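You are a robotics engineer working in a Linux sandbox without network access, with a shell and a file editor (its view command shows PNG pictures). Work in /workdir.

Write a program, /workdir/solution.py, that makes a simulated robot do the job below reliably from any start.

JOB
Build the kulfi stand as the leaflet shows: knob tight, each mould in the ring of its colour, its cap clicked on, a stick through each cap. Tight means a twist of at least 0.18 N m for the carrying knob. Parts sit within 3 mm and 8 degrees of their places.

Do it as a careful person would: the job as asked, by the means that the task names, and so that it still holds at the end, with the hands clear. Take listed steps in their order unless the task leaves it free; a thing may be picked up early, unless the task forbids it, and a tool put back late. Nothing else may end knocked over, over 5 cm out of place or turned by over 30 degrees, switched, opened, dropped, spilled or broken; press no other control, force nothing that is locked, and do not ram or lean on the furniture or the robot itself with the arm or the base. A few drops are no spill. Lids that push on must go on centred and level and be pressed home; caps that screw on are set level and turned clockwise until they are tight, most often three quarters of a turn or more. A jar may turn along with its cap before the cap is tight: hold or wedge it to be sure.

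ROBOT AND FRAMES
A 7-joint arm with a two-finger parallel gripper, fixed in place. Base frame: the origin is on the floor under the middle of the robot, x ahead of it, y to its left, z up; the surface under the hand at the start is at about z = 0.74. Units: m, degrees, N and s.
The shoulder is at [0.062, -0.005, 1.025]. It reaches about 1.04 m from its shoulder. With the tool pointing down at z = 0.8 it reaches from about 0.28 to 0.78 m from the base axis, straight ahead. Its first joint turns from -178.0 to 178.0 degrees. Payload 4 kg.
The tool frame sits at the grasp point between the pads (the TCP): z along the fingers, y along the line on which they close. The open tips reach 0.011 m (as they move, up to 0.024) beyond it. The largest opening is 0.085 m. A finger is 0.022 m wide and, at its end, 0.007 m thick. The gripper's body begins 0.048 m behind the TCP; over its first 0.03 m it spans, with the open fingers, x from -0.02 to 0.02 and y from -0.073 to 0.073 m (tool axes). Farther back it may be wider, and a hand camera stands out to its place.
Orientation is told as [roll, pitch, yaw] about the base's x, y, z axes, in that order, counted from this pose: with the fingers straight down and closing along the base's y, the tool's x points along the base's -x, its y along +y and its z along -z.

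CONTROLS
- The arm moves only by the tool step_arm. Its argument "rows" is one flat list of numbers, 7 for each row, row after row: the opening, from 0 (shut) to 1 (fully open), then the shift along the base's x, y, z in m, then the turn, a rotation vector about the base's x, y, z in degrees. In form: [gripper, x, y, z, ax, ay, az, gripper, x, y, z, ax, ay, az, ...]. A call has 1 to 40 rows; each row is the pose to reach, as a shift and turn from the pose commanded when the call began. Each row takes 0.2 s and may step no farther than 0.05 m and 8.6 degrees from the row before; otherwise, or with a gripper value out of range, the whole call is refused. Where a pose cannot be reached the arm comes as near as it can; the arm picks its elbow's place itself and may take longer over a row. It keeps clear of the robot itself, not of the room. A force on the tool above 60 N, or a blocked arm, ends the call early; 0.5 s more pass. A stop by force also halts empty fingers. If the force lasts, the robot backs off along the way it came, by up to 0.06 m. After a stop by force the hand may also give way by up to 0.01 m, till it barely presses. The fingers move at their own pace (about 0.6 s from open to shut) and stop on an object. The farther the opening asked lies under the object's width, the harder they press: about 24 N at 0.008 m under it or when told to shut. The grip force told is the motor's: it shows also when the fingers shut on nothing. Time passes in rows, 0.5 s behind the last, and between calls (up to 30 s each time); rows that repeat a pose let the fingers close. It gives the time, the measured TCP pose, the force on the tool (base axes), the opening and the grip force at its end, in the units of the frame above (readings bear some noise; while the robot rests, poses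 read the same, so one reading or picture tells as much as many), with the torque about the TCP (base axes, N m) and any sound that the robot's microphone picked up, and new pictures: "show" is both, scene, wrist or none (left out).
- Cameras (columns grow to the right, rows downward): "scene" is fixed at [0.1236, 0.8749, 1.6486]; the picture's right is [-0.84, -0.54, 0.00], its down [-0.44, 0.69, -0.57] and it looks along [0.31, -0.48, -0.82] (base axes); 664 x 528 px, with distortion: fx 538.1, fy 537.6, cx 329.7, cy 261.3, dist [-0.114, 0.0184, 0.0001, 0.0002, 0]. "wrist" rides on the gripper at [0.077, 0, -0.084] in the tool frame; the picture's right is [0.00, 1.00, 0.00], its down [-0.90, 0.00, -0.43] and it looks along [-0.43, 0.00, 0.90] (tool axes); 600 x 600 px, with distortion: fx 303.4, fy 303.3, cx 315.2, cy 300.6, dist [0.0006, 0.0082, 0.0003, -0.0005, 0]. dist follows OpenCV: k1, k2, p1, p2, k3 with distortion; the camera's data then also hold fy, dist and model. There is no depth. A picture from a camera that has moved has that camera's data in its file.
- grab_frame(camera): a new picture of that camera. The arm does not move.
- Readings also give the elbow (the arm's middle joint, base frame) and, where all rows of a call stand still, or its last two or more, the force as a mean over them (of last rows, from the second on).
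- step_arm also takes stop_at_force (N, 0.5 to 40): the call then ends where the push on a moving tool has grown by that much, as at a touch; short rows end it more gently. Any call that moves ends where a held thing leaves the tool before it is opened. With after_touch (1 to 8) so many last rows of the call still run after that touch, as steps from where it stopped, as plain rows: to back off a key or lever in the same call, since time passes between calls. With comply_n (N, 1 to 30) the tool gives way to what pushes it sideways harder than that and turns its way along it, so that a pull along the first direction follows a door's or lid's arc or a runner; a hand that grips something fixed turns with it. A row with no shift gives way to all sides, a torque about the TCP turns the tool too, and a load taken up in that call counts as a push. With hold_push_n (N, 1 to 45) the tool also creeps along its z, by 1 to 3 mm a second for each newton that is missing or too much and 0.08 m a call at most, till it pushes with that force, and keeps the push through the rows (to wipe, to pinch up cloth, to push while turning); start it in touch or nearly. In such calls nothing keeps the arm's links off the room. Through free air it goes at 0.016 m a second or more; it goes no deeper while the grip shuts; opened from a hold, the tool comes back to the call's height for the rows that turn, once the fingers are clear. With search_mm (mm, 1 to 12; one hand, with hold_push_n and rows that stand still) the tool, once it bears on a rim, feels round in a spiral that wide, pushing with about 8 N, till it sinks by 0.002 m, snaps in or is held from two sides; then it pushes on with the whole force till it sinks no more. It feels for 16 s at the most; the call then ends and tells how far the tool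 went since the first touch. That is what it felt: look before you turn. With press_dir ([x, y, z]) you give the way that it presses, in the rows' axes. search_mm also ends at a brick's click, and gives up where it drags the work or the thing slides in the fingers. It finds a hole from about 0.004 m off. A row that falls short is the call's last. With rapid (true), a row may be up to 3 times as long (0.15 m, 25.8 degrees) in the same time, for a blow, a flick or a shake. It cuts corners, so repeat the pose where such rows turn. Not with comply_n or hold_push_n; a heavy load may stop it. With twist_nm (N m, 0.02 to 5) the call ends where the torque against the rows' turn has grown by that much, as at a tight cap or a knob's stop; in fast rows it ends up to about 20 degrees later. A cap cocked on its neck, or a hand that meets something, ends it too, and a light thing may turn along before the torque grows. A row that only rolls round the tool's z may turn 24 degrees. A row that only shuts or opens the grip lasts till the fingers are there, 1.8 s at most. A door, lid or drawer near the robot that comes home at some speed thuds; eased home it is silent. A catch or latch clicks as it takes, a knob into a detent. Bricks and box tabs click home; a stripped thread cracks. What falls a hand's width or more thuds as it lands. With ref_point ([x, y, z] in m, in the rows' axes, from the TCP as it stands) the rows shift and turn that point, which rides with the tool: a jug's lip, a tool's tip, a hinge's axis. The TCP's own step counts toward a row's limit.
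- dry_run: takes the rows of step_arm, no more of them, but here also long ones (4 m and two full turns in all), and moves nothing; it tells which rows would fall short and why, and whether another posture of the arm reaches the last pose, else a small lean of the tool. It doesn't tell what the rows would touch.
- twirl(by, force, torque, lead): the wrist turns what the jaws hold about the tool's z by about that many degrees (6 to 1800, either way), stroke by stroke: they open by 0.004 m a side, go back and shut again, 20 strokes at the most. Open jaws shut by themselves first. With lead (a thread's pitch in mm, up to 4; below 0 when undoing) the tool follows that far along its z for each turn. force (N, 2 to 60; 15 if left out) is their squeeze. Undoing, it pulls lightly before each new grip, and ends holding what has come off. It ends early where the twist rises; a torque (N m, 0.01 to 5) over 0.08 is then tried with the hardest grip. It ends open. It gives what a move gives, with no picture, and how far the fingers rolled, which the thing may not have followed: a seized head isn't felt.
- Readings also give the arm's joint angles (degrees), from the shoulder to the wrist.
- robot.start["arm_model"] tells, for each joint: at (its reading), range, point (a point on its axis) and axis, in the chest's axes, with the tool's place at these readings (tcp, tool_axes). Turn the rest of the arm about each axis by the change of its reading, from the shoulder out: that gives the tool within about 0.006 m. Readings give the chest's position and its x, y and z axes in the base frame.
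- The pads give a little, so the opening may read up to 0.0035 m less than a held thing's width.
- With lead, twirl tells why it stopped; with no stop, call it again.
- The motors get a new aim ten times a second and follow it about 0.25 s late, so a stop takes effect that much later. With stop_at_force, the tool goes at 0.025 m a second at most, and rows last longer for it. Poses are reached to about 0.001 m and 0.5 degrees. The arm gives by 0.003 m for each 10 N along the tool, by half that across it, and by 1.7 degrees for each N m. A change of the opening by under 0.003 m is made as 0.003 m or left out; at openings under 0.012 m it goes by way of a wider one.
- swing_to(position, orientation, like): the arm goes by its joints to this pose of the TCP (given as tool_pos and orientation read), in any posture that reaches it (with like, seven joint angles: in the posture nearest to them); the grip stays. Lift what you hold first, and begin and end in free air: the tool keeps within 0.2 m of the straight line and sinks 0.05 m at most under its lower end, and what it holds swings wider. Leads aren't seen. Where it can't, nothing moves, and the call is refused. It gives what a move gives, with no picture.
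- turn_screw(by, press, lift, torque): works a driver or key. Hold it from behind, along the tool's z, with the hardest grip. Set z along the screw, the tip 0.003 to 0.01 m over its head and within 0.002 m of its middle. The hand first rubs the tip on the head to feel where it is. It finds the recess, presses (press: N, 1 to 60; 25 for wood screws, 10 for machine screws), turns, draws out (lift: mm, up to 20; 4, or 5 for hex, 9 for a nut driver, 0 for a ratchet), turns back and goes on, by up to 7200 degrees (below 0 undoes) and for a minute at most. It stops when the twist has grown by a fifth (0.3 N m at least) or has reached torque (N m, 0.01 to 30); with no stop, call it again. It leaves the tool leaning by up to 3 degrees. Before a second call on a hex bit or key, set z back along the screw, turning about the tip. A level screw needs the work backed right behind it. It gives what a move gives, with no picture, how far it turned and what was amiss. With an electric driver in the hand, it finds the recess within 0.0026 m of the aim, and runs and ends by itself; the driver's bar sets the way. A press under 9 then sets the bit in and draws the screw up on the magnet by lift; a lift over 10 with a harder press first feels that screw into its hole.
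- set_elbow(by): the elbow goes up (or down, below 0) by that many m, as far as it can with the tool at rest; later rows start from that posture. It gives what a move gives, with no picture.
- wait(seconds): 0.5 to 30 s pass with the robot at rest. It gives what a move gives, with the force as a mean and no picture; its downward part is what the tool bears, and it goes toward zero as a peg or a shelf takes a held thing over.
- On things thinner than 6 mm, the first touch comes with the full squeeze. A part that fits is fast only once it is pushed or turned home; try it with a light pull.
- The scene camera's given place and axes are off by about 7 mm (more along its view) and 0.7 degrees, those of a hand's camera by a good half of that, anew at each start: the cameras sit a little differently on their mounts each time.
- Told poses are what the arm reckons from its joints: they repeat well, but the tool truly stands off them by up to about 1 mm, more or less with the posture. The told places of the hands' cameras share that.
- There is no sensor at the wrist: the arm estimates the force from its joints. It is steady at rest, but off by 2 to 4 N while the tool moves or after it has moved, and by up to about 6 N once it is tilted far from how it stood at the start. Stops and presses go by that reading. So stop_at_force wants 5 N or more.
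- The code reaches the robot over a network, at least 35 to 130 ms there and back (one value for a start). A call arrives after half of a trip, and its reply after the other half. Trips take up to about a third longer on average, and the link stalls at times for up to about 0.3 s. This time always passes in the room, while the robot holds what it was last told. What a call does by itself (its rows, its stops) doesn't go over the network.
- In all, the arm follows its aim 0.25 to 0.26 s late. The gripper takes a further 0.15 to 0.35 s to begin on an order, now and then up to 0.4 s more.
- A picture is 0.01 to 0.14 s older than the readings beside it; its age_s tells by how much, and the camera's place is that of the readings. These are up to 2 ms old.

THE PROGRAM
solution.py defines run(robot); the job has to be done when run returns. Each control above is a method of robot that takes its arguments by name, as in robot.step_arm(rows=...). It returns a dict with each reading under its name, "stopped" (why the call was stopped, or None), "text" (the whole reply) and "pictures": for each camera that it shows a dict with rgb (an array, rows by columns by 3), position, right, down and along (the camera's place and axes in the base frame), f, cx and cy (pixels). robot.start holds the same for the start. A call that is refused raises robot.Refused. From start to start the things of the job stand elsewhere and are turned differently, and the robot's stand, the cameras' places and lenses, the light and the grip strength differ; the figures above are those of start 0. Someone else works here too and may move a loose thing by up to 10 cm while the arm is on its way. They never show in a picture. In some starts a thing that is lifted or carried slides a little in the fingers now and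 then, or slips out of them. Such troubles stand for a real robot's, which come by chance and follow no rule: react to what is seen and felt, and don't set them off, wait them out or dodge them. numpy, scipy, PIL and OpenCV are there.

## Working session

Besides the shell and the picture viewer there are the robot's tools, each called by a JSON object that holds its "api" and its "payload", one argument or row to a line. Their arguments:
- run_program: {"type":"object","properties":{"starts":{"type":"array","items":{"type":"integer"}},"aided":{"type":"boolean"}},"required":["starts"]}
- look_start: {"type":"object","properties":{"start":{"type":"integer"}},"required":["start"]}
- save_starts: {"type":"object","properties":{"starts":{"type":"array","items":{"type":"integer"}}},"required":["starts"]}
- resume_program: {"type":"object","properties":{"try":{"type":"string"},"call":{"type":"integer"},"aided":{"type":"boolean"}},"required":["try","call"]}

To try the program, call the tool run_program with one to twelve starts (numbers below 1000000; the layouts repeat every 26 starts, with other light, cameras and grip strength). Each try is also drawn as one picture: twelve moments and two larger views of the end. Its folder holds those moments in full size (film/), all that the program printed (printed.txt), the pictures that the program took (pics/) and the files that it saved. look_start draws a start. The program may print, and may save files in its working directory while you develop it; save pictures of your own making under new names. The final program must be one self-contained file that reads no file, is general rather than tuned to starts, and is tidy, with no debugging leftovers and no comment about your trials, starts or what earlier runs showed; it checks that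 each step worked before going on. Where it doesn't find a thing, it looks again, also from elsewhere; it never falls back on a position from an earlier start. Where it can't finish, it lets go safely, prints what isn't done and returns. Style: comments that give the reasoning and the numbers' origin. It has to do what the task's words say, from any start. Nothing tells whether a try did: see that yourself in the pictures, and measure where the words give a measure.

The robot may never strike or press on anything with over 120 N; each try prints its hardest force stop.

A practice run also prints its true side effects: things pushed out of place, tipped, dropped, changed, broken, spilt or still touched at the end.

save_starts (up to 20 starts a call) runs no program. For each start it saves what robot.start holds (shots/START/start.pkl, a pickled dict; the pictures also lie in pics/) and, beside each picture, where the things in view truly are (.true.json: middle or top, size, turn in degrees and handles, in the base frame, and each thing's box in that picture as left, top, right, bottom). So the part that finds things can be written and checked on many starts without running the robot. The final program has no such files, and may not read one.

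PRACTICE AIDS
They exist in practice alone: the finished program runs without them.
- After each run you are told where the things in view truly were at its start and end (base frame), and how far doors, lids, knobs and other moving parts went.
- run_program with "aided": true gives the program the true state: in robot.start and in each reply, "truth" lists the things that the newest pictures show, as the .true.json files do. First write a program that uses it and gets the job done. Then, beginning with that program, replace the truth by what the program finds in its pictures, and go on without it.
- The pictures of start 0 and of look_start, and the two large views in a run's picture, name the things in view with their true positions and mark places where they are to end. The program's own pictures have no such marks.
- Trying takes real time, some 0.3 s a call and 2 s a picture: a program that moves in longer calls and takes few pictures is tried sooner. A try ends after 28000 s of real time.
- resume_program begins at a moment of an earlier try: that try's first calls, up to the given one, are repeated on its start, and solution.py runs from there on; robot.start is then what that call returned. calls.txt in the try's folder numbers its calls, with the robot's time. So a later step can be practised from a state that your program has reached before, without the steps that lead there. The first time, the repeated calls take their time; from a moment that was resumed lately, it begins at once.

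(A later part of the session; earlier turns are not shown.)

{"api": "run_program", "payload": {
  "starts": [52,53,55,58,59,61,62,65],
  "aided": true
}}

```text
start 52: the program ran to its end; ended at 2038 s after 936 calls; force stops 0; side effects: none; picture: runs/024_start52/film.png
truly, at the start (base frame, m): kulfi stand middle [0.628, 0.313, 0.806], turned -90.0 degrees; drip dish middle [0.705, 0.505, 0.759], turned -90.0 degrees; holder plate middle [0.493, 0.656, 0.765], turned -154.0 degrees; spacer tube middle [0.57, 0.181, 0.771], turned -17.0 degrees; red mould middle [0.715, 0.017, 0.786], turned -90.0 degrees; bamboo stick middle [0.53, 0.157, 0.812], turned -90.0 degrees; yellow mould middle [0.501, 0.008, 0.786], turned -6.0 degrees; bamboo stick middle [0.53, 0.122, 0.812], turned -90.0 degrees; green mould middle [0.814, 0.052, 0.776], turned -56.0 degrees; bamboo stick middle [0.53, 0.087, 0.812], turned -90.0 degrees; blue mould middle [0.715, 0.087, 0.786], turned -90.0 degrees; bamboo stick middle [0.53, 0.052, 0.812], turned -90.0 degrees; carrying knob middle [0.483, 0.138, 0.766], turned -63.0 degrees; red mould cap middle [0.641, 0.161, 0.76], turned -94.0 degrees; yellow mould cap middle [0.802, -0.099, 0.75], turned -114.0 degrees; green mould cap middle [0.63, 0.087, 0.76], turned -90.0 degrees
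truly, at the end (base frame, m): kulfi stand middle [0.628, 0.313, 0.806], turned -90.0 degrees; drip dish middle [0.628, 0.313, 0.759], turned -3.0 degrees; holder plate middle [0.628, 0.312, 0.807], turned -89.0 degrees; spacer tube middle [0.628, 0.313, 0.838], turned -27.0 degrees; red mould middle [0.595, 0.35, 0.792], turned -163.0 degrees; bamboo stick middle [0.611, 0.212, 0.743], turned -83.0 degrees; yellow mould middle [0.591, 0.277, 0.79], turned -14.0 degrees; bamboo stick middle [0.664, 0.277, 0.821], turned 136.0 degrees; green mould middle [0.664, 0.276, 0.79], turned 38.0 degrees; bamboo stick middle [0.665, 0.348, 0.821], turned -139.0 degrees; blue mould middle [0.665, 0.348, 0.79], turned -74.0 degrees; bamboo stick middle [0.592, 0.276, 0.821], turned 93.0 degrees; carrying knob middle [0.628, 0.313, 0.876], turned -54.0 degrees; red mould cap middle [0.582, 0.344, 0.826], turned 133.0 degrees; yellow mould cap middle [0.592, 0.276, 0.827], turned -77.0 degrees; green mould cap middle [0.664, 0.276, 0.827], turned -121.0 degrees
Not done: stick for the red cap.

start 53: the program ran to its end; ended at 1408 s after 596 calls; force stops 0; side effects: none; picture: runs/024_start53/film.png
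truly, at the start (base frame, m): kulfi stand middle [0.646, 0.208, 0.806], turned -89.0 degrees; drip dish middle [0.704, 0.415, 0.759], turned -91.0 degrees; holder plate middle [0.518, 0.573, 0.764], turned 87.0 degrees; spacer tube middle [0.544, -0.104, 0.771], turned -9.0 degrees; red mould middle [0.715, -0.083, 0.786], turned -90.0 degrees; bamboo stick middle [0.53, 0.057, 0.812], turned -90.0 degrees; yellow mould middle [0.666, 0.053, 0.786], turned 119.0 degrees; bamboo stick middle [0.53, 0.022, 0.812], turned -90.0 degrees; green mould middle [0.666, -0.155, 0.786], turned -180.0 degrees; bamboo stick middle [0.53, -0.013, 0.812], turned -90.0 degrees; blue mould middle [0.715, -0.013, 0.786], turned -90.0 degrees; bamboo stick middle [0.53, -0.048, 0.812], turned -90.0 degrees; carrying knob middle [0.495, -0.165, 0.766], turned 64.0 degrees; red mould cap middle [0.598, 0.051, 0.76], turned -179.0 degrees; yellow mould cap middle [0.794, -0.114, 0.75], turned -10.0 degrees; green mould cap middle [0.63, -0.013, 0.76], turned -90.0 degrees
truly, at the end (base frame, m): kulfi stand middle [0.646, 0.209, 0.806], turned -90.0 degrees; drip dish middle [0.647, 0.209, 0.759], turned 90.0 degrees; holder plate middle [0.647, 0.209, 0.807], turned -90.0 degrees; spacer tube middle [0.646, 0.209, 0.838], turned 90.0 degrees; red mould middle [0.611, 0.245, 0.79], turned -125.0 degrees; bamboo stick middle [0.684, 0.246, 0.82], turned -140.0 degrees; yellow mould middle [0.611, 0.173, 0.79], turned 148.0 degrees; bamboo stick middle [0.61, 0.245, 0.82], turned 151.0 degrees; green mould middle [0.683, 0.174, 0.79], turned -101.0 degrees; bamboo stick middle [0.611, 0.173, 0.821], turned -64.0 degrees; blue mould middle [0.684, 0.246, 0.79], turned -12.0 degrees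; bamboo stick middle [0.683, 0.173, 0.821], turned -73.0 degrees; carrying knob middle [0.646, 0.209, 0.876], turned 86.0 degrees; red mould cap middle [0.611, 0.245, 0.827], turned 146.0 degrees; yellow mould cap middle [0.611, 0.173, 0.827], turned -10.0 degrees; green mould cap middle [0.683, 0.174, 0.827], turned -101.0 degrees
The kulfi stand is built.

start 55: the program ran to its end; ended at 1575 s after 718 calls; force stops 0; side effects: none; picture: runs/024_start55/film.png
truly, at the start (base frame, m): kulfi stand middle [0.306, -0.593, 0.806], turned -5.0 degrees; drip dish middle [0.505, -0.655, 0.759], turned -180.0 degrees; holder plate middle [0.639, -0.438, 0.766], turned -117.0 degrees; spacer tube middle [0.114, -0.518, 0.771], turned 37.0 degrees; red mould middle [0.017, -0.665, 0.786], turned -180.0 degrees; bamboo stick middle [0.157, -0.48, 0.812], turned 180.0 degrees; yellow mould middle [0.157, -0.665, 0.786], turned 180.0 degrees; bamboo stick middle [0.122, -0.48, 0.812], turned -180.0 degrees; green mould middle [-0.038, -0.737, 0.776], turned 159.0 degrees; bamboo stick middle [0.087, -0.48, 0.812], turned 180.0 degrees; blue mould middle [0.087, -0.696, 0.786], turned 9.0 degrees; bamboo stick middle [0.052, -0.48, 0.812], turned -180.0 degrees; carrying knob middle [0.064, -0.436, 0.766], turned 154.0 degrees; red mould cap middle [0.157, -0.58, 0.76], turned 180.0 degrees; yellow mould cap middle [-0.053, -0.58, 0.76], turned 180.0 degrees; green mould cap middle [0.087, -0.58, 0.76], turned 180.0 degrees
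truly, at the end (base frame, m): kulfi stand middle [0.306, -0.593, 0.806], turned -5.0 degrees; drip dish middle [0.306, -0.593, 0.759], turned -94.0 degrees; holder plate middle [0.306, -0.594, 0.807], turned 175.0 degrees; spacer tube middle [0.306, -0.594, 0.838], turned -5.0 degrees; red mould middle [0.346, -0.56, 0.79], turned 163.0 degrees; bamboo stick middle [0.274, -0.555, 0.821], turned -134.0 degrees; yellow mould middle [0.273, -0.555, 0.79], turned -178.0 degrees; bamboo stick middle [0.346, -0.561, 0.82], turned -159.0 degrees; green mould middle [0.267, -0.627, 0.79], turned 151.0 degrees; bamboo stick middle [0.267, -0.626, 0.821], turned -159.0 degrees; blue mould middle [0.34, -0.633, 0.79], turned 30.0 degrees; bamboo stick middle [0.34, -0.632, 0.82], turned 27.0 degrees; carrying knob middle [0.213, -0.605, 0.755], turned 27.0 degrees; red mould cap middle [0.346, -0.56, 0.827], turned 166.0 degrees; yellow mould cap middle [0.273, -0.555, 0.827], turned -104.0 degrees; green mould cap middle [0.267, -0.627, 0.827], turned -173.0 degrees
Not done: knob.

start 58: the program ran to its end; ended at 1662 s after 699 calls; force stops 0; side effects: none; picture: runs/024_start58/film.png
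truly, at the start (base frame, m): kulfi stand middle [0.662, 0.263, 0.806], turned -4.0 degrees; drip dish middle [0.706, 0.459, 0.759], turned -91.0 degrees; holder plate middle [0.51, 0.548, 0.767], turned 114.0 degrees; spacer tube middle [0.69, -0.082, 0.771], turned 167.0 degrees; red mould middle [0.715, -0.033, 0.786], turned -90.0 degrees; bamboo stick middle [0.53, 0.107, 0.812], turned -90.0 degrees; yellow mould middle [0.572, 0.094, 0.786], turned 93.0 degrees; bamboo stick middle [0.53, 0.072, 0.812], turned -90.0 degrees; green mould middle [0.797, -0.031, 0.776], turned 126.0 degrees; bamboo stick middle [0.53, 0.037, 0.812], turned -90.0 degrees; blue mould middle [0.715, 0.037, 0.786], turned -90.0 degrees; bamboo stick middle [0.53, 0.002, 0.812], turned -90.0 degrees; carrying knob middle [0.534, -0.138, 0.766], turned -123.0 degrees; red mould cap middle [0.63, 0.107, 0.76], turned -90.0 degrees; yellow mould cap middle [0.801, -0.109, 0.75], turned 111.0 degrees; green mould cap middle [0.49, -0.062, 0.76], turned 4.0 degrees
truly, at the end (base frame, m): kulfi stand middle [0.662, 0.263, 0.806], turned -4.0 degrees; drip dish middle [0.663, 0.263, 0.759], turned -4.0 degrees; holder plate middle [0.662, 0.263, 0.807], turned -94.0 degrees; spacer tube middle [0.662, 0.263, 0.838], turned 130.0 degrees; red mould middle [0.63, 0.302, 0.79], turned -125.0 degrees; bamboo stick middle [0.763, 0.304, 0.743], turned 171.0 degrees; yellow mould middle [0.623, 0.23, 0.79], turned 119.0 degrees; bamboo stick middle [0.629, 0.302, 0.82], turned 135.0 degrees; green mould middle [0.695, 0.225, 0.79], turned -69.0 degrees; bamboo stick middle [0.624, 0.23, 0.821], turned -78.0 degrees; blue mould middle [0.701, 0.297, 0.79], turned -140.0 degrees; carrying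 knob middle [0.662, 0.263, 0.876], turned -96.0 degrees; red mould cap middle [0.63, 0.302, 0.827], turned -136.0 degrees; yellow mould cap middle [0.623, 0.23, 0.827], turned 112.0 degrees; green mould cap middle [0.695, 0.225, 0.827], turned -7.0 degrees; blue mould cap middle [0.701, 0.297, 0.827], turned 154.0 degrees
Not done: stick for the blue cap.

start 59: the program ran to its end; ended at 1759 s after 758 calls; force stops 0; side effects: none; picture: runs/024_start59/film.png
truly, at the start (base frame, m): kulfi stand middle [0.676, 0.309, 0.806], turned -89.0 degrees; drip dish middle [0.755, 0.505, 0.759], turned -90.0 degrees; holder plate middle [0.546, 0.534, 0.767], turned -140.0 degrees; spacer tube middle [0.698, 0.187, 0.771], turned 166.0 degrees; red mould middle [0.765, 0.017, 0.786], turned -90.0 degrees; bamboo stick middle [0.58, 0.157, 0.812], turned -90.0 degrees; yellow mould middle [0.765, 0.157, 0.786], turned -90.0 degrees; bamboo stick middle [0.58, 0.122, 0.812], turned -90.0 degrees; green mould middle [0.838, -0.078, 0.776], turned -148.0 degrees; bamboo stick middle [0.58, 0.087, 0.812], turned -90.0 degrees; blue mould middle [0.765, 0.087, 0.786], turned -90.0 degrees; bamboo stick middle [0.58, 0.052, 0.812], turned -90.0 degrees; carrying knob middle [0.603, -0.082, 0.766], turned -159.0 degrees; red mould cap middle [0.634, 0.16, 0.76], turned 83.0 degrees; yellow mould cap middle [0.688, -0.087, 0.76], turned -149.0 degrees; green mould cap middle [0.703, 0.109, 0.76], turned 16.0 degrees
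truly, at the end (base frame, m): kulfi stand middle [0.676, 0.31, 0.806], turned -89.0 degrees; drip dish middle [0.676, 0.31, 0.759], turned 2.0 degrees; holder plate middle [0.676, 0.31, 0.807], turned -88.0 degrees; spacer tube middle [0.676, 0.31, 0.838], turned -111.0 degrees; red mould middle [0.638, 0.345, 0.79], turned -118.0 degrees; bamboo stick middle [0.641, 0.274, 0.821], turned -47.0 degrees; yellow mould middle [0.641, 0.273, 0.79], turned -73.0 degrees; bamboo stick middle [0.638, 0.345, 0.82], turned -9.0 degrees; green mould middle [0.713, 0.276, 0.79], turned -44.0 degrees; bamboo stick middle [0.713, 0.275, 0.821], turned -121.0 degrees; blue mould middle [0.71, 0.347, 0.79], turned -93.0 degrees; bamboo stick middle [0.671, 0.22, 0.743], turned -77.0 degrees; carrying knob middle [0.676, 0.31, 0.876], turned -131.0 degrees; red mould cap middle [0.638, 0.345, 0.827], turned -122.0 degrees; yellow mould cap middle [0.641, 0.273, 0.827], turned -120.0 degrees; green mould cap middle [0.713, 0.276, 0.827], turned -16.0 degrees
Not done: stick for the blue cap.

start 61: the program ran to its end; ended at 1402 s after 579 calls; force stops 0; side effects: none; picture: runs/024_start61/film.png
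truly, at the start (base frame, m): kulfi stand middle [0.641, 0.317, 0.806], turned -88.0 degrees; drip dish middle [0.705, 0.505, 0.759], turned -90.0 degrees; holder plate middle [0.512, 0.59, 0.767], turned 161.0 degrees; spacer tube middle [0.493, -0.008, 0.771], turned 33.0 degrees; red mould middle [0.715, 0.017, 0.786], turned -90.0 degrees; bamboo stick middle [0.53, 0.157, 0.812], turned -90.0 degrees; yellow mould middle [0.715, 0.157, 0.786], turned -90.0 degrees; bamboo stick middle [0.53, 0.122, 0.812], turned -90.0 degrees; green mould middle [0.682, -0.082, 0.786], turned -51.0 degrees; bamboo stick middle [0.53, 0.087, 0.812], turned -90.0 degrees; blue mould middle [0.745, 0.078, 0.786], turned -30.0 degrees; bamboo stick middle [0.53, 0.052, 0.812], turned -90.0 degrees; carrying knob middle [0.473, -0.098, 0.756], turned -145.0 degrees; red mould cap middle [0.642, 0.182, 0.76], turned -58.0 degrees; yellow mould cap middle [0.813, 0.044, 0.75], turned -15.0 degrees; green mould cap middle [0.62, 0.095, 0.76], turned 5.0 degrees
truly, at the end (base frame, m): kulfi stand middle [0.641, 0.318, 0.806], turned -89.0 degrees; drip dish middle [0.64, 0.318, 0.759], turned 1.0 degrees; holder plate middle [0.641, 0.318, 0.807], turned -89.0 degrees; spacer tube middle [0.641, 0.318, 0.838], turned 44.0 degrees; red mould middle [0.604, 0.354, 0.79], turned -119.0 degrees; bamboo stick middle [0.675, 0.355, 0.82], turned -139.0 degrees; yellow mould middle [0.606, 0.282, 0.79], turned -66.0 degrees; bamboo stick middle [0.604, 0.354, 0.82], turned 142.0 degrees; green mould middle [0.678, 0.283, 0.79], turned -179.0 degrees; bamboo stick middle [0.606, 0.282, 0.82], turned -33.0 degrees; blue mould middle [0.676, 0.355, 0.79], turned -17.0 degrees; bamboo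 stick middle [0.678, 0.283, 0.82], turned -106.0 degrees; carrying knob middle [0.641, 0.318, 0.876], turned -120.0 degrees; red mould cap middle [0.604, 0.354, 0.827], turned 120.0 degrees; yellow mould cap middle [0.606, 0.282, 0.827], turned 5.0 degrees; green mould cap middle [0.678, 0.283, 0.827], turned 5.0 degrees
The kulfi stand is built.

start 62: the program ran to its end; ended at 1229 s after 515 calls; force stops 0; side effects: none; picture: runs/024_start62/film.png
truly, at the start (base frame, m): kulfi stand middle [0.67, 0.26, 0.806], turned -90.0 degrees; drip dish middle [0.706, 0.464, 0.759], turned -90.0 degrees; holder plate middle [0.498, 0.586, 0.767], turned 135.0 degrees; spacer tube middle [0.49, -0.072, 0.771], turned 82.0 degrees; red mould middle [0.49, 0.086, 0.786], turned -2.0 degrees; bamboo stick middle [0.53, 0.107, 0.812], turned -90.0 degrees; yellow mould middle [0.673, 0.107, 0.786], turned 4.0 degrees; bamboo stick middle [0.53, 0.072, 0.812], turned -90.0 degrees; green mould middle [0.743, -0.13, 0.786], turned 136.0 degrees; bamboo stick middle [0.53, 0.037, 0.812], turned -90.0 degrees; blue mould middle [0.74, 0.0, 0.786], turned 139.0 degrees; bamboo stick middle [0.53, 0.002, 0.812], turned -90.0 degrees; carrying knob middle [0.478, -0.027, 0.766], turned -72.0 degrees; red mould cap middle [0.586, 0.112, 0.76], turned -115.0 degrees; yellow mould cap middle [0.632, -0.139, 0.76], turned -17.0 degrees; green mould cap middle [0.63, 0.037, 0.76], turned -90.0 degrees
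truly, at the end (base frame, m): kulfi stand middle [0.67, 0.262, 0.806], turned -93.0 degrees; drip dish middle [0.67, 0.262, 0.759], turned -2.0 degrees; holder plate middle [0.67, 0.263, 0.807], turned -92.0 degrees; spacer tube middle [0.67, 0.262, 0.838], turned 175.0 degrees; red mould middle [0.635, 0.3, 0.79], turned 130.0 degrees; bamboo stick middle [0.633, 0.228, 0.82], turned -83.0 degrees; yellow mould middle [0.633, 0.228, 0.79], turned 26.0 degrees; bamboo stick middle [0.635, 0.3, 0.821], turned 138.0 degrees; green mould middle [0.705, 0.225, 0.79], turned 120.0 degrees; blue mould middle [0.708, 0.298, 0.79], turned 176.0 degrees; bamboo stick middle [0.707, 0.298, 0.82], turned 157.0 degrees; carrying knob middle [0.67, 0.262, 0.876], turned -70.0 degrees; red mould cap middle [0.635, 0.3, 0.827], turned -137.0 degrees; yellow mould cap middle [0.633, 0.228, 0.827], turned 16.0 degrees; green mould cap middle [0.705, 0.225, 0.827], turned -5.0 degrees; blue mould cap middle [0.708, 0.298, 0.827], turned -15.0 degrees
The kulfi stand is built.

start 65: the program ran to its end; ended at 2143 s after 933 calls; force stops 0; side effects: kulfi knob is still touched; picture: runs/024_start65/film.png
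truly, at the start (base frame, m): kulfi stand middle [0.664, 0.216, 0.806], turned -96.0 degrees; drip dish middle [0.755, 0.405, 0.759], turned -90.0 degrees; holder plate middle [0.54, 0.535, 0.766], turned 164.0 degrees; spacer tube middle [0.613, -0.014, 0.771], turned -173.0 degrees; red mould middle [0.796, -0.074, 0.786], turned 9.0 degrees; bamboo stick middle [0.58, 0.057, 0.812], turned -90.0 degrees; yellow mould middle [0.765, 0.057, 0.786], turned -90.0 degrees; bamboo stick middle [0.58, 0.022, 0.812], turned -90.0 degrees; green mould middle [0.822, -0.15, 0.776], turned -118.0 degrees; bamboo stick middle [0.58, -0.013, 0.812], turned -90.0 degrees; blue mould middle [0.765, -0.013, 0.786], turned -90.0 degrees; bamboo stick middle [0.58, -0.048, 0.812], turned -90.0 degrees; carrying knob middle [0.515, 0.001, 0.756], turned 88.0 degrees; red mould cap middle [0.68, 0.057, 0.76], turned -90.0 degrees; yellow mould cap middle [0.694, -0.18, 0.76], turned 174.0 degrees; green mould cap middle [0.68, -0.013, 0.76], turned -90.0 degrees
truly, at the end (base frame, m): kulfi stand middle [0.664, 0.216, 0.806], turned -96.0 degrees; drip dish middle [0.664, 0.216, 0.759], turned -7.0 degrees; holder plate middle [0.664, 0.216, 0.807], turned -97.0 degrees; spacer tube middle [0.664, 0.216, 0.838], turned 150.0 degrees; red mould middle [0.633, 0.256, 0.79], turned -8.0 degrees; bamboo stick middle [0.705, 0.247, 0.82], turned 88.0 degrees; yellow mould middle [0.624, 0.185, 0.79], turned -63.0 degrees; bamboo stick middle [0.634, 0.256, 0.82], turned -76.0 degrees; green mould middle [0.696, 0.176, 0.79], turned -123.0 degrees; bamboo stick middle [0.708, 0.128, 0.743], turned -63.0 degrees; blue mould middle [0.705, 0.247, 0.79], turned -12.0 degrees; bamboo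 stick middle [0.625, 0.185, 0.82], turned -60.0 degrees; carrying knob middle [0.114, 0.011, 0.156], turned 114.0 degrees; red mould cap middle [0.633, 0.256, 0.827], turned -13.0 degrees; yellow mould cap middle [0.624, 0.185, 0.827], turned -178.0 degrees; green mould cap middle [0.696, 0.176, 0.827], turned -107.0 degrees
Not done: knob, stick for the green cap.
```

```bash
cd /workdir; ls; wc -l src/*.py; ls runs | tail -20; cat mk.sh
```

```text
__pycache__
bak
base0.py
chk.py
collect.py
dev.py
devlog.py
dm.py
drop.py
e.py
e1.py
e2.py
e3.py
ed.py
lg.sh
mk.sh
mock.py
mont.py
pics
r0.txt
r1.txt
reg.py
res.py
runs
rv.py
shots
sm.py
solution.py
src
start0
t1.py
t10.py
t11.py
t12.py
t13.py
t14.py
t15.py
t16.py
t17.py
t18.py
t19.py
t1b.py
t2.py
t20.py
t21.py
t22.py
t23.py
t24.py
t25.py
t26.py
t3.py
t30.py
t31.py
t32.py
t33.py
t34.py
t35.py
t4.py
t40.py
t41.py
t42.py
t43.py
t44.py
t45.py
t46.py
t47.py
t48.py
t49.py
t5.py
t50.py
t6.py
t7.py
t8.py
t9.py
tl.sh
top.py
v
   119 src/10_base.py
   158 src/20_arm.py
    81 src/30_view.py
   132 src/40_shape.py
   101 src/42_parts.py
    72 src/44_hand.py
   121 src/46_maps.py
   182 src/50_fit.py
   274 src/55_search.py
    58 src/58_calib.py
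    94 src/60_ground.py
   194 src/65_scene.py
   236 src/70_plan.py
   136 src/80_look.py
   415 src/90_build.py
  2373 total
019_start37
019_start39
019_start41
019_start43
019_start45
019_start47
019_start50
020_start30
020_start63
021_start11
022_start63
023_start63
024_start52
024_start53
024_start55
024_start58
024_start59
024_start61
024_start62
024_start65
#!/bin/bash
cd /workdir; for f in src/*.py; do cat $f; echo; echo; done > solution.py; cat devlog.py >> solution.py; python -m py_compile solution.py
```

```bash
cd /workdir; cat src/10_base.py src/20_arm.py src/30_view.py
```

```text
import collections
import copy
import functools
import itertools
import re

import cv2
import numpy as np
from scipy import ndimage
from scipy.spatial.transform import Rotation

MM = 0.001
X, Y, Z = np.eye(3)
TABLE_Z = 0.74  # told with the job; the parts' true heights are measured
BOARD_Z = TABLE_Z + 10 * MM  # the wooden boards that the parts are laid out on


class Setback(Exception):
    """A step did not work; the caller looks again and makes a new plan."""


# ---------------------------------------------------------------- geometry
# A pose is a 4x4 matrix. Angles are in degrees.

def unit(v):
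    v = np.asarray(v, float)
    return v / np.maximum(np.linalg.norm(v, axis=-1, keepdims=True), 1e-12)


def norm(v):
    return np.linalg.norm(v, axis=-1)


def wrap(angle, period=360.0):
    return (angle + period / 2) % period - period / 2


def heading(v):
    return np.degrees(np.arctan2(v[1], v[0]))


def towards(angle):
    return np.array([np.cos(np.radians(angle)), np.sin(np.radians(angle)), 0.0])


def angle_between(a, b):
    return np.degrees(np.arccos(np.clip(unit(a) @ unit(b), -1, 1)))


def cross(a, b):
    return np.array([a[1] * b[2] - a[2] * b[1], a[2] * b[0] - a[0] * b[2], a[0] * b[1] - a[1] * b[0]])


def signed_angle(a, b, axis):
    return np.degrees(np.arctan2(cross(a, b) @ axis, a @ b))


def turn(axis, angle):
    return cv2.Rodrigues(np.radians(angle) * np.asarray(axis, float))[0]


def rotvec(matrix):
    return Rotation.from_matrix(matrix[:3, :3]).as_rotvec(degrees=True)


def pose(position=(0, 0, 0), axes=None):
    result = np.eye(4)
    result[:3, 3] = position
    if axes is not None:
        result[:3, :3] = axes
    return result


def inverse(frame):
    return np.linalg.inv(frame)


def apply(frame, points):
    return np.asarray(points, float) @ frame[:3, :3].T + frame[:3, 3]


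def shifted(frame, shift):
    return pose(frame[:3, 3] + shift, frame[:3, :3])


def turned_about(frame, point, rotation):
    return pose(point + rotation @ (frame[:3, 3] - point), rotation @ frame[:3, :3])


def shortest_turn(a, b):
    """The smallest rotation that takes direction a to direction b."""
    axis = cross(a, b)
    if norm(axis) < 1e-9:
        axis = cross(a, X if abs(a[0]) < 0.9 else Y)
    return turn(unit(axis), angle_between(a, b))


def blend(a, b, share):
    between = rotvec(b[:3, :3] @ a[:3, :3].T)
    return pose(a[:3, 3] + share * (b[:3, 3] - a[:3, 3]), turn(between, share) @ a[:3, :3])


def gap(a, b):
    """Distance and angle between two poses."""
    cosine = (np.trace(a[:3, :3].T @ b[:3, :3]) - 1) / 2
    return norm(a[:3, 3] - b[:3, 3]), np.degrees(np.arccos(np.clip(cosine, -1, 1)))


def tool_axes(camera_side, lean=0.0):
    """Fingers down, closing on a level line, with the camera towards the heading camera_side.

    A positive lean swings the fingertips towards that side, which brings the camera on top.
    """
    return turn(Z, camera_side) @ turn(Y, -lean) @ np.diag([1.0, -1.0, -1.0])


def small_pose(values):
    """A pose from a shift in mm and a rotation vector in degrees."""
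    return pose(np.asarray(values[:3]) * MM, turn(values[3:], 1))
# ---------------------------------------------------------------- the arm

class Kinematics:
    """The arm with its elbow straight up (third joint at zero), which is the posture it is kept in."""

    # Well inside the joints' ranges. Near zero at the fourth the arm is stretched, and at the sixth its wrist flips.
    LOW = np.array([-170, -20, -1, 17, -125, 14, -160])
    HIGH = np.array([170, 115, 1, 138, 125, 112, 160])

    def __init__(self, start):
        model = start["arm_model"]
        points = np.array(model["point"])
        self.shoulder = np.array(start["chest position"]) + [*points[0, :2], points[1, 2]]
        self.upper = norm(points[3] - points[1])
        self.fore = norm(points[5] - points[3])
        self.hand = norm(points[5] - model["tcp"])

    def azimuth(self, point):
        return heading(np.asarray(point)[:2] - self.shoulder[:2])

    def radius(self, point):
        return norm(np.asarray(point)[:2] - self.shoulder[:2])

    def joints(self, tool):
        """Joint angles for a tool pose; an arm that is too short comes out stretched."""
        along = tool[:3, 2]
        wrist = tool[:3, 3] - self.hand * along - self.shoulder
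        cosine = (wrist @ wrist - self.upper ** 2 - self.fore ** 2) / (2 * self.upper * self.fore)
        elbow = np.arccos(np.clip(cosine, -1, 1))
        lift = (np.arctan2(np.hypot(wrist[0], wrist[1]), wrist[2])
                - np.arctan2(self.fore * np.sin(elbow), self.upper + self.fore * np.cos(elbow)))
        swing = heading(wrist)
        forearm = np.sin(lift + elbow) * towards(swing) + np.cos(lift + elbow) * Z
        hinge = unit(cross(forearm, along))
        return np.array([swing, np.degrees(lift), 0.0, np.degrees(elbow),
                         signed_angle(towards(swing + 90), hinge, -forearm), angle_between(forearm, along),
                         signed_angle(hinge, -tool[:3, 1], -along)])

    def margin(self, tool):
        """Degrees left to the nearest joint limit; below zero the pose is not to be used."""
        q = self.joints(tool)
        return np.delete(np.minimum(q - self.LOW, self.HIGH - q), 2).min()

    def polar(self, tool):
        """A pose as azimuth, radius, height, lean (a level rotation vector) and spin about the fingers."""
        azimuth = self.azimuth(tool[:3, 3])
        axes = turn(Z, -azimuth) @ tool[:3, :3]
        lean = shortest_turn(-Z, axes[:, 2])
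        last_joint = self.joints(tool)[6]
        spin = last_joint + wrap(heading(lean.T @ axes[:, 0]) - last_joint)
        return np.array([azimuth, self.radius(tool[:3, 3]), tool[2, 3], *rotvec(lean), spin])

    def from_polar(self, values):
        azimuth, radius, height, *lean, spin = values
        return pose([*(self.shoulder + radius * towards(azimuth))[:2], height],
                    turn(Z, azimuth) @ turn(lean, 1) @ tool_axes(spin))

    def drawn_in(self, tool):
        """The pose, moved level towards the shoulder as far as it takes to be in reach."""
        inwards = -towards(self.azimuth(tool[:3, 3] - self.hand * tool[:3, 2]))
        for _ in range(300):
            if self.joints(tool)[3] >= self.LOW[3] - 4:
                break
            tool = shifted(tool, 1.5 * MM * inwards)
        return tool

    def arc(self, start, end):
        """Poses from start to end, round the shoulder, spinning the way that does not wind the wrist up."""
        a, b = self.polar(start), self.polar(end)
        count = int(np.ceil(max(gap(start, end)[0] / 0.025, np.abs(b - a).max() / 6.0, 1)))
        return [self.drawn_in(self.from_polar(a + (b - a) * i / count)) for i in range(1, count)] + [end]


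class Arm:
    """Moves the tool through poses. Rows count from the pose last commanded, which is not told: aim keeps track of it."""

    FULL_OPENING = 0.085
    GIVE = 0.68 * MM  # for each newton; measured as the tool's lag behind its aim when it presses down

    def __init__(self, robot):
        self.robot = robot
        self.kin = Kinematics(robot.start)
        self.reply = robot.start
        self.opening = self.FULL_OPENING
        self.aim = self.tool
        self.clicks = 0

    @property
    def tool(self):
        axes = Rotation.from_euler("xyz", self.reply["orientation"], degrees=True).as_matrix()
        return pose(self.reply["tool_pos"], axes @ np.diag([-1.0, 1.0, -1.0]))

    @property
    def width(self):
        return self.reply["width"]

    @property
    def force(self):
        return np.array(self.reply["force"])

    @property
    def torque(self):
        return np.array(self.reply["ft_torque"])

    def call(self, control, **arguments):
        try:
            self.reply = getattr(self.robot, control)(**arguments)
        except self.robot.Refused as refusal:
            raise Setback(f"the robot refused a move ({refusal})") from refusal
        self.clicks += bool(re.search(r"heard.*(snap|click)", self.reply["text"]))

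    def follow(self, poses, **options):
        """One row for each pose. Returns whether all of them were run."""
        for first in range(0, len(poses), 40):
            batch = poses[first:first + 40]
            rows = [[min(self.opening / self.FULL_OPENING, 1.0), *(p[:3, 3] - self.aim[:3, 3]),
                     *rotvec(p[:3, :3] @ self.aim[:3, :3].T)] for p in batch]
            self.call("step_arm", rows=np.ravel(rows).tolist(), **options)
            if self.reply["stopped"] or "out of reach" in self.reply["text"]:
                self.aim = self.tool
                return False
            self.aim = shifted(self.tool, -self.GIVE * self.force[2] * Z) if "hold_push_n" in options else batch[-1]
        return True

    def through(self, waypoints, step=0.03, swing=7.0, **options):
        """Straight lines through the waypoints, at most step metres and swing degrees a row (0.2 s)."""
        poses, last = [], self.aim
        for waypoint in waypoints:
            distance, angle = gap(last, waypoint)
            count = int(max(distance / step, angle / swing) * 0.99) + 1
            poses += [blend(last, waypoint, (i + 1) / count) for i in range(count)]
            last = waypoint
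        return self.follow(poses, **options)

    def line(self, target, step=0.03, **options):
        return self.through([target], step, **options)

    def rise(self, height, step=0.01, **options):
        return self.line(self.kin.drawn_in(shifted(self.aim, height * Z)), step, **options)

    def stay(self, rows=1, **options):
        return self.follow([self.aim] * rows, **options)

    def ease(self):
        """Takes any push off, so that the hand does not spring forward when it comes free."""
        if gap(self.aim, self.tool)[0] > 1 * MM:
            self.line(self.tool, 5 * MM)

    def grip(self, opening):
        self.opening = max(opening, 0.0)
        self.stay(2)

    def swing(self, target):
        """Goes to a pose by the joints, ending with the elbow up."""
        axes = target[:3, :3] @ np.diag([-1.0, 1.0, -1.0])
        self.call("swing_to", position=target[:3, 3].tolist(), like=self.kin.joints(target).tolist(),
                  orientation=Rotation.from_matrix(axes).as_euler("xyz", degrees=True).tolist())
        self.aim = self.tool
# ---------------------------------------------------------------- pictures

class Mount:
    """Where the wrist camera sits on the tool: as told, and the correction that calibration finds."""

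    def __init__(self):
        self.samples = []
        self.told = np.eye(4)
        self.correction = np.eye(4)
        self.grey = None  # the table's colour as this camera shows it

    def note(self, tool, camera):
        # The tool's angles are told to 0.1 degrees only, so the told mount is averaged.
        self.samples.append(inverse(tool) @ camera)
        mean = np.mean(self.samples, axis=0)
        self.told = pose(mean[:3, 3], Rotation.from_matrix(mean[:3, :3]).as_matrix())

    @property
    def true(self):
        return self.told @ self.correction


class View:
    """One picture with the place of its camera."""

    def __init__(self, picture, mount=None, width=None):
        self.rgb = np.ascontiguousarray(picture["rgb"])
        axes = np.array([picture["right"], picture["down"], picture["along"]]).T
        self.told = pose(picture["position"], Rotation.from_matrix(axes).as_matrix())
        self.focal = np.array([picture["f"], picture.get("fy", picture["f"])])
        self.centre = np.array([picture["cx"], picture["cy"]])
        self.dist = np.array(picture.get("dist", np.zeros(5)), float)
        self.mount, self.width = mount, width
        self.maps = {}
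        self.hidden_by = []  # what the hand held
        self.masked = []  # the same, where nothing of interest lies in front of it
        self.range = self.focal[0] * 1.9 * MM  # farther off, a pixel is too coarse for the small parts

    @property
    def camera(self):
        return self.told if self.mount is None else self.told @ self.mount.correction

    @property
    def eye(self):
        return self.camera[:3, 3]

    @property
    def tool(self):
        return self.told @ inverse(self.mount.told)

    def pixels(self, local):
        """Pixels of points in the camera's frame; NaN behind it and where the lens model folds over."""
        depth = np.where(local[..., 2] > 5 * MM, local[..., 2], np.nan)
        x, y = local[..., 0] / depth, local[..., 1] / depth
        r2 = x * x + y * y
        k1, k2, p1, p2, k3 = self.dist.tolist()
        radial = np.where(r2 < 2.5, 1 + r2 * (k1 + r2 * (k2 + r2 * k3)), np.nan)
        return np.stack([x * radial + 2 * p1 * x * y + p2 * (r2 + 2 * x * x),
                         y * radial + 2 * p2 * x * y + p1 * (r2 + 2 * y * y)], -1) * self.focal + self.centre

    def project(self, points):
        return self.pixels(apply(inverse(self.camera), points))


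def sample(image, pixels, outside=0.0):
    """The image's values at an array of pixels of any shape, between the pixels' centres."""
    flat = np.nan_to_num(pixels.reshape(-1, 2), nan=-9.0).astype(np.float32)
    count = len(flat)
    flat = np.vstack([flat, np.zeros((512 - count % 512, 2), np.float32)])  # remap wants a short-sided grid
    values = cv2.remap(image, flat.reshape(-1, 512, 2), None, cv2.INTER_LINEAR, borderValue=[outside] * 4)
    return values.reshape(len(flat), *image.shape[2:])[:count].reshape(pixels.shape[:-1] + image.shape[2:])


def cells(image, pixels):
    """Rows and columns of the nearest pixels; the border's where they lie outside."""
    nearest = np.clip(np.nan_to_num(pixels) + 0.5, 0, np.float32(image.shape[1::-1]) - 1).astype(np.int32)
    return nearest[..., 1], nearest[..., 0]


def pick(image, pixels):
    return image[cells(image, pixels)]
```

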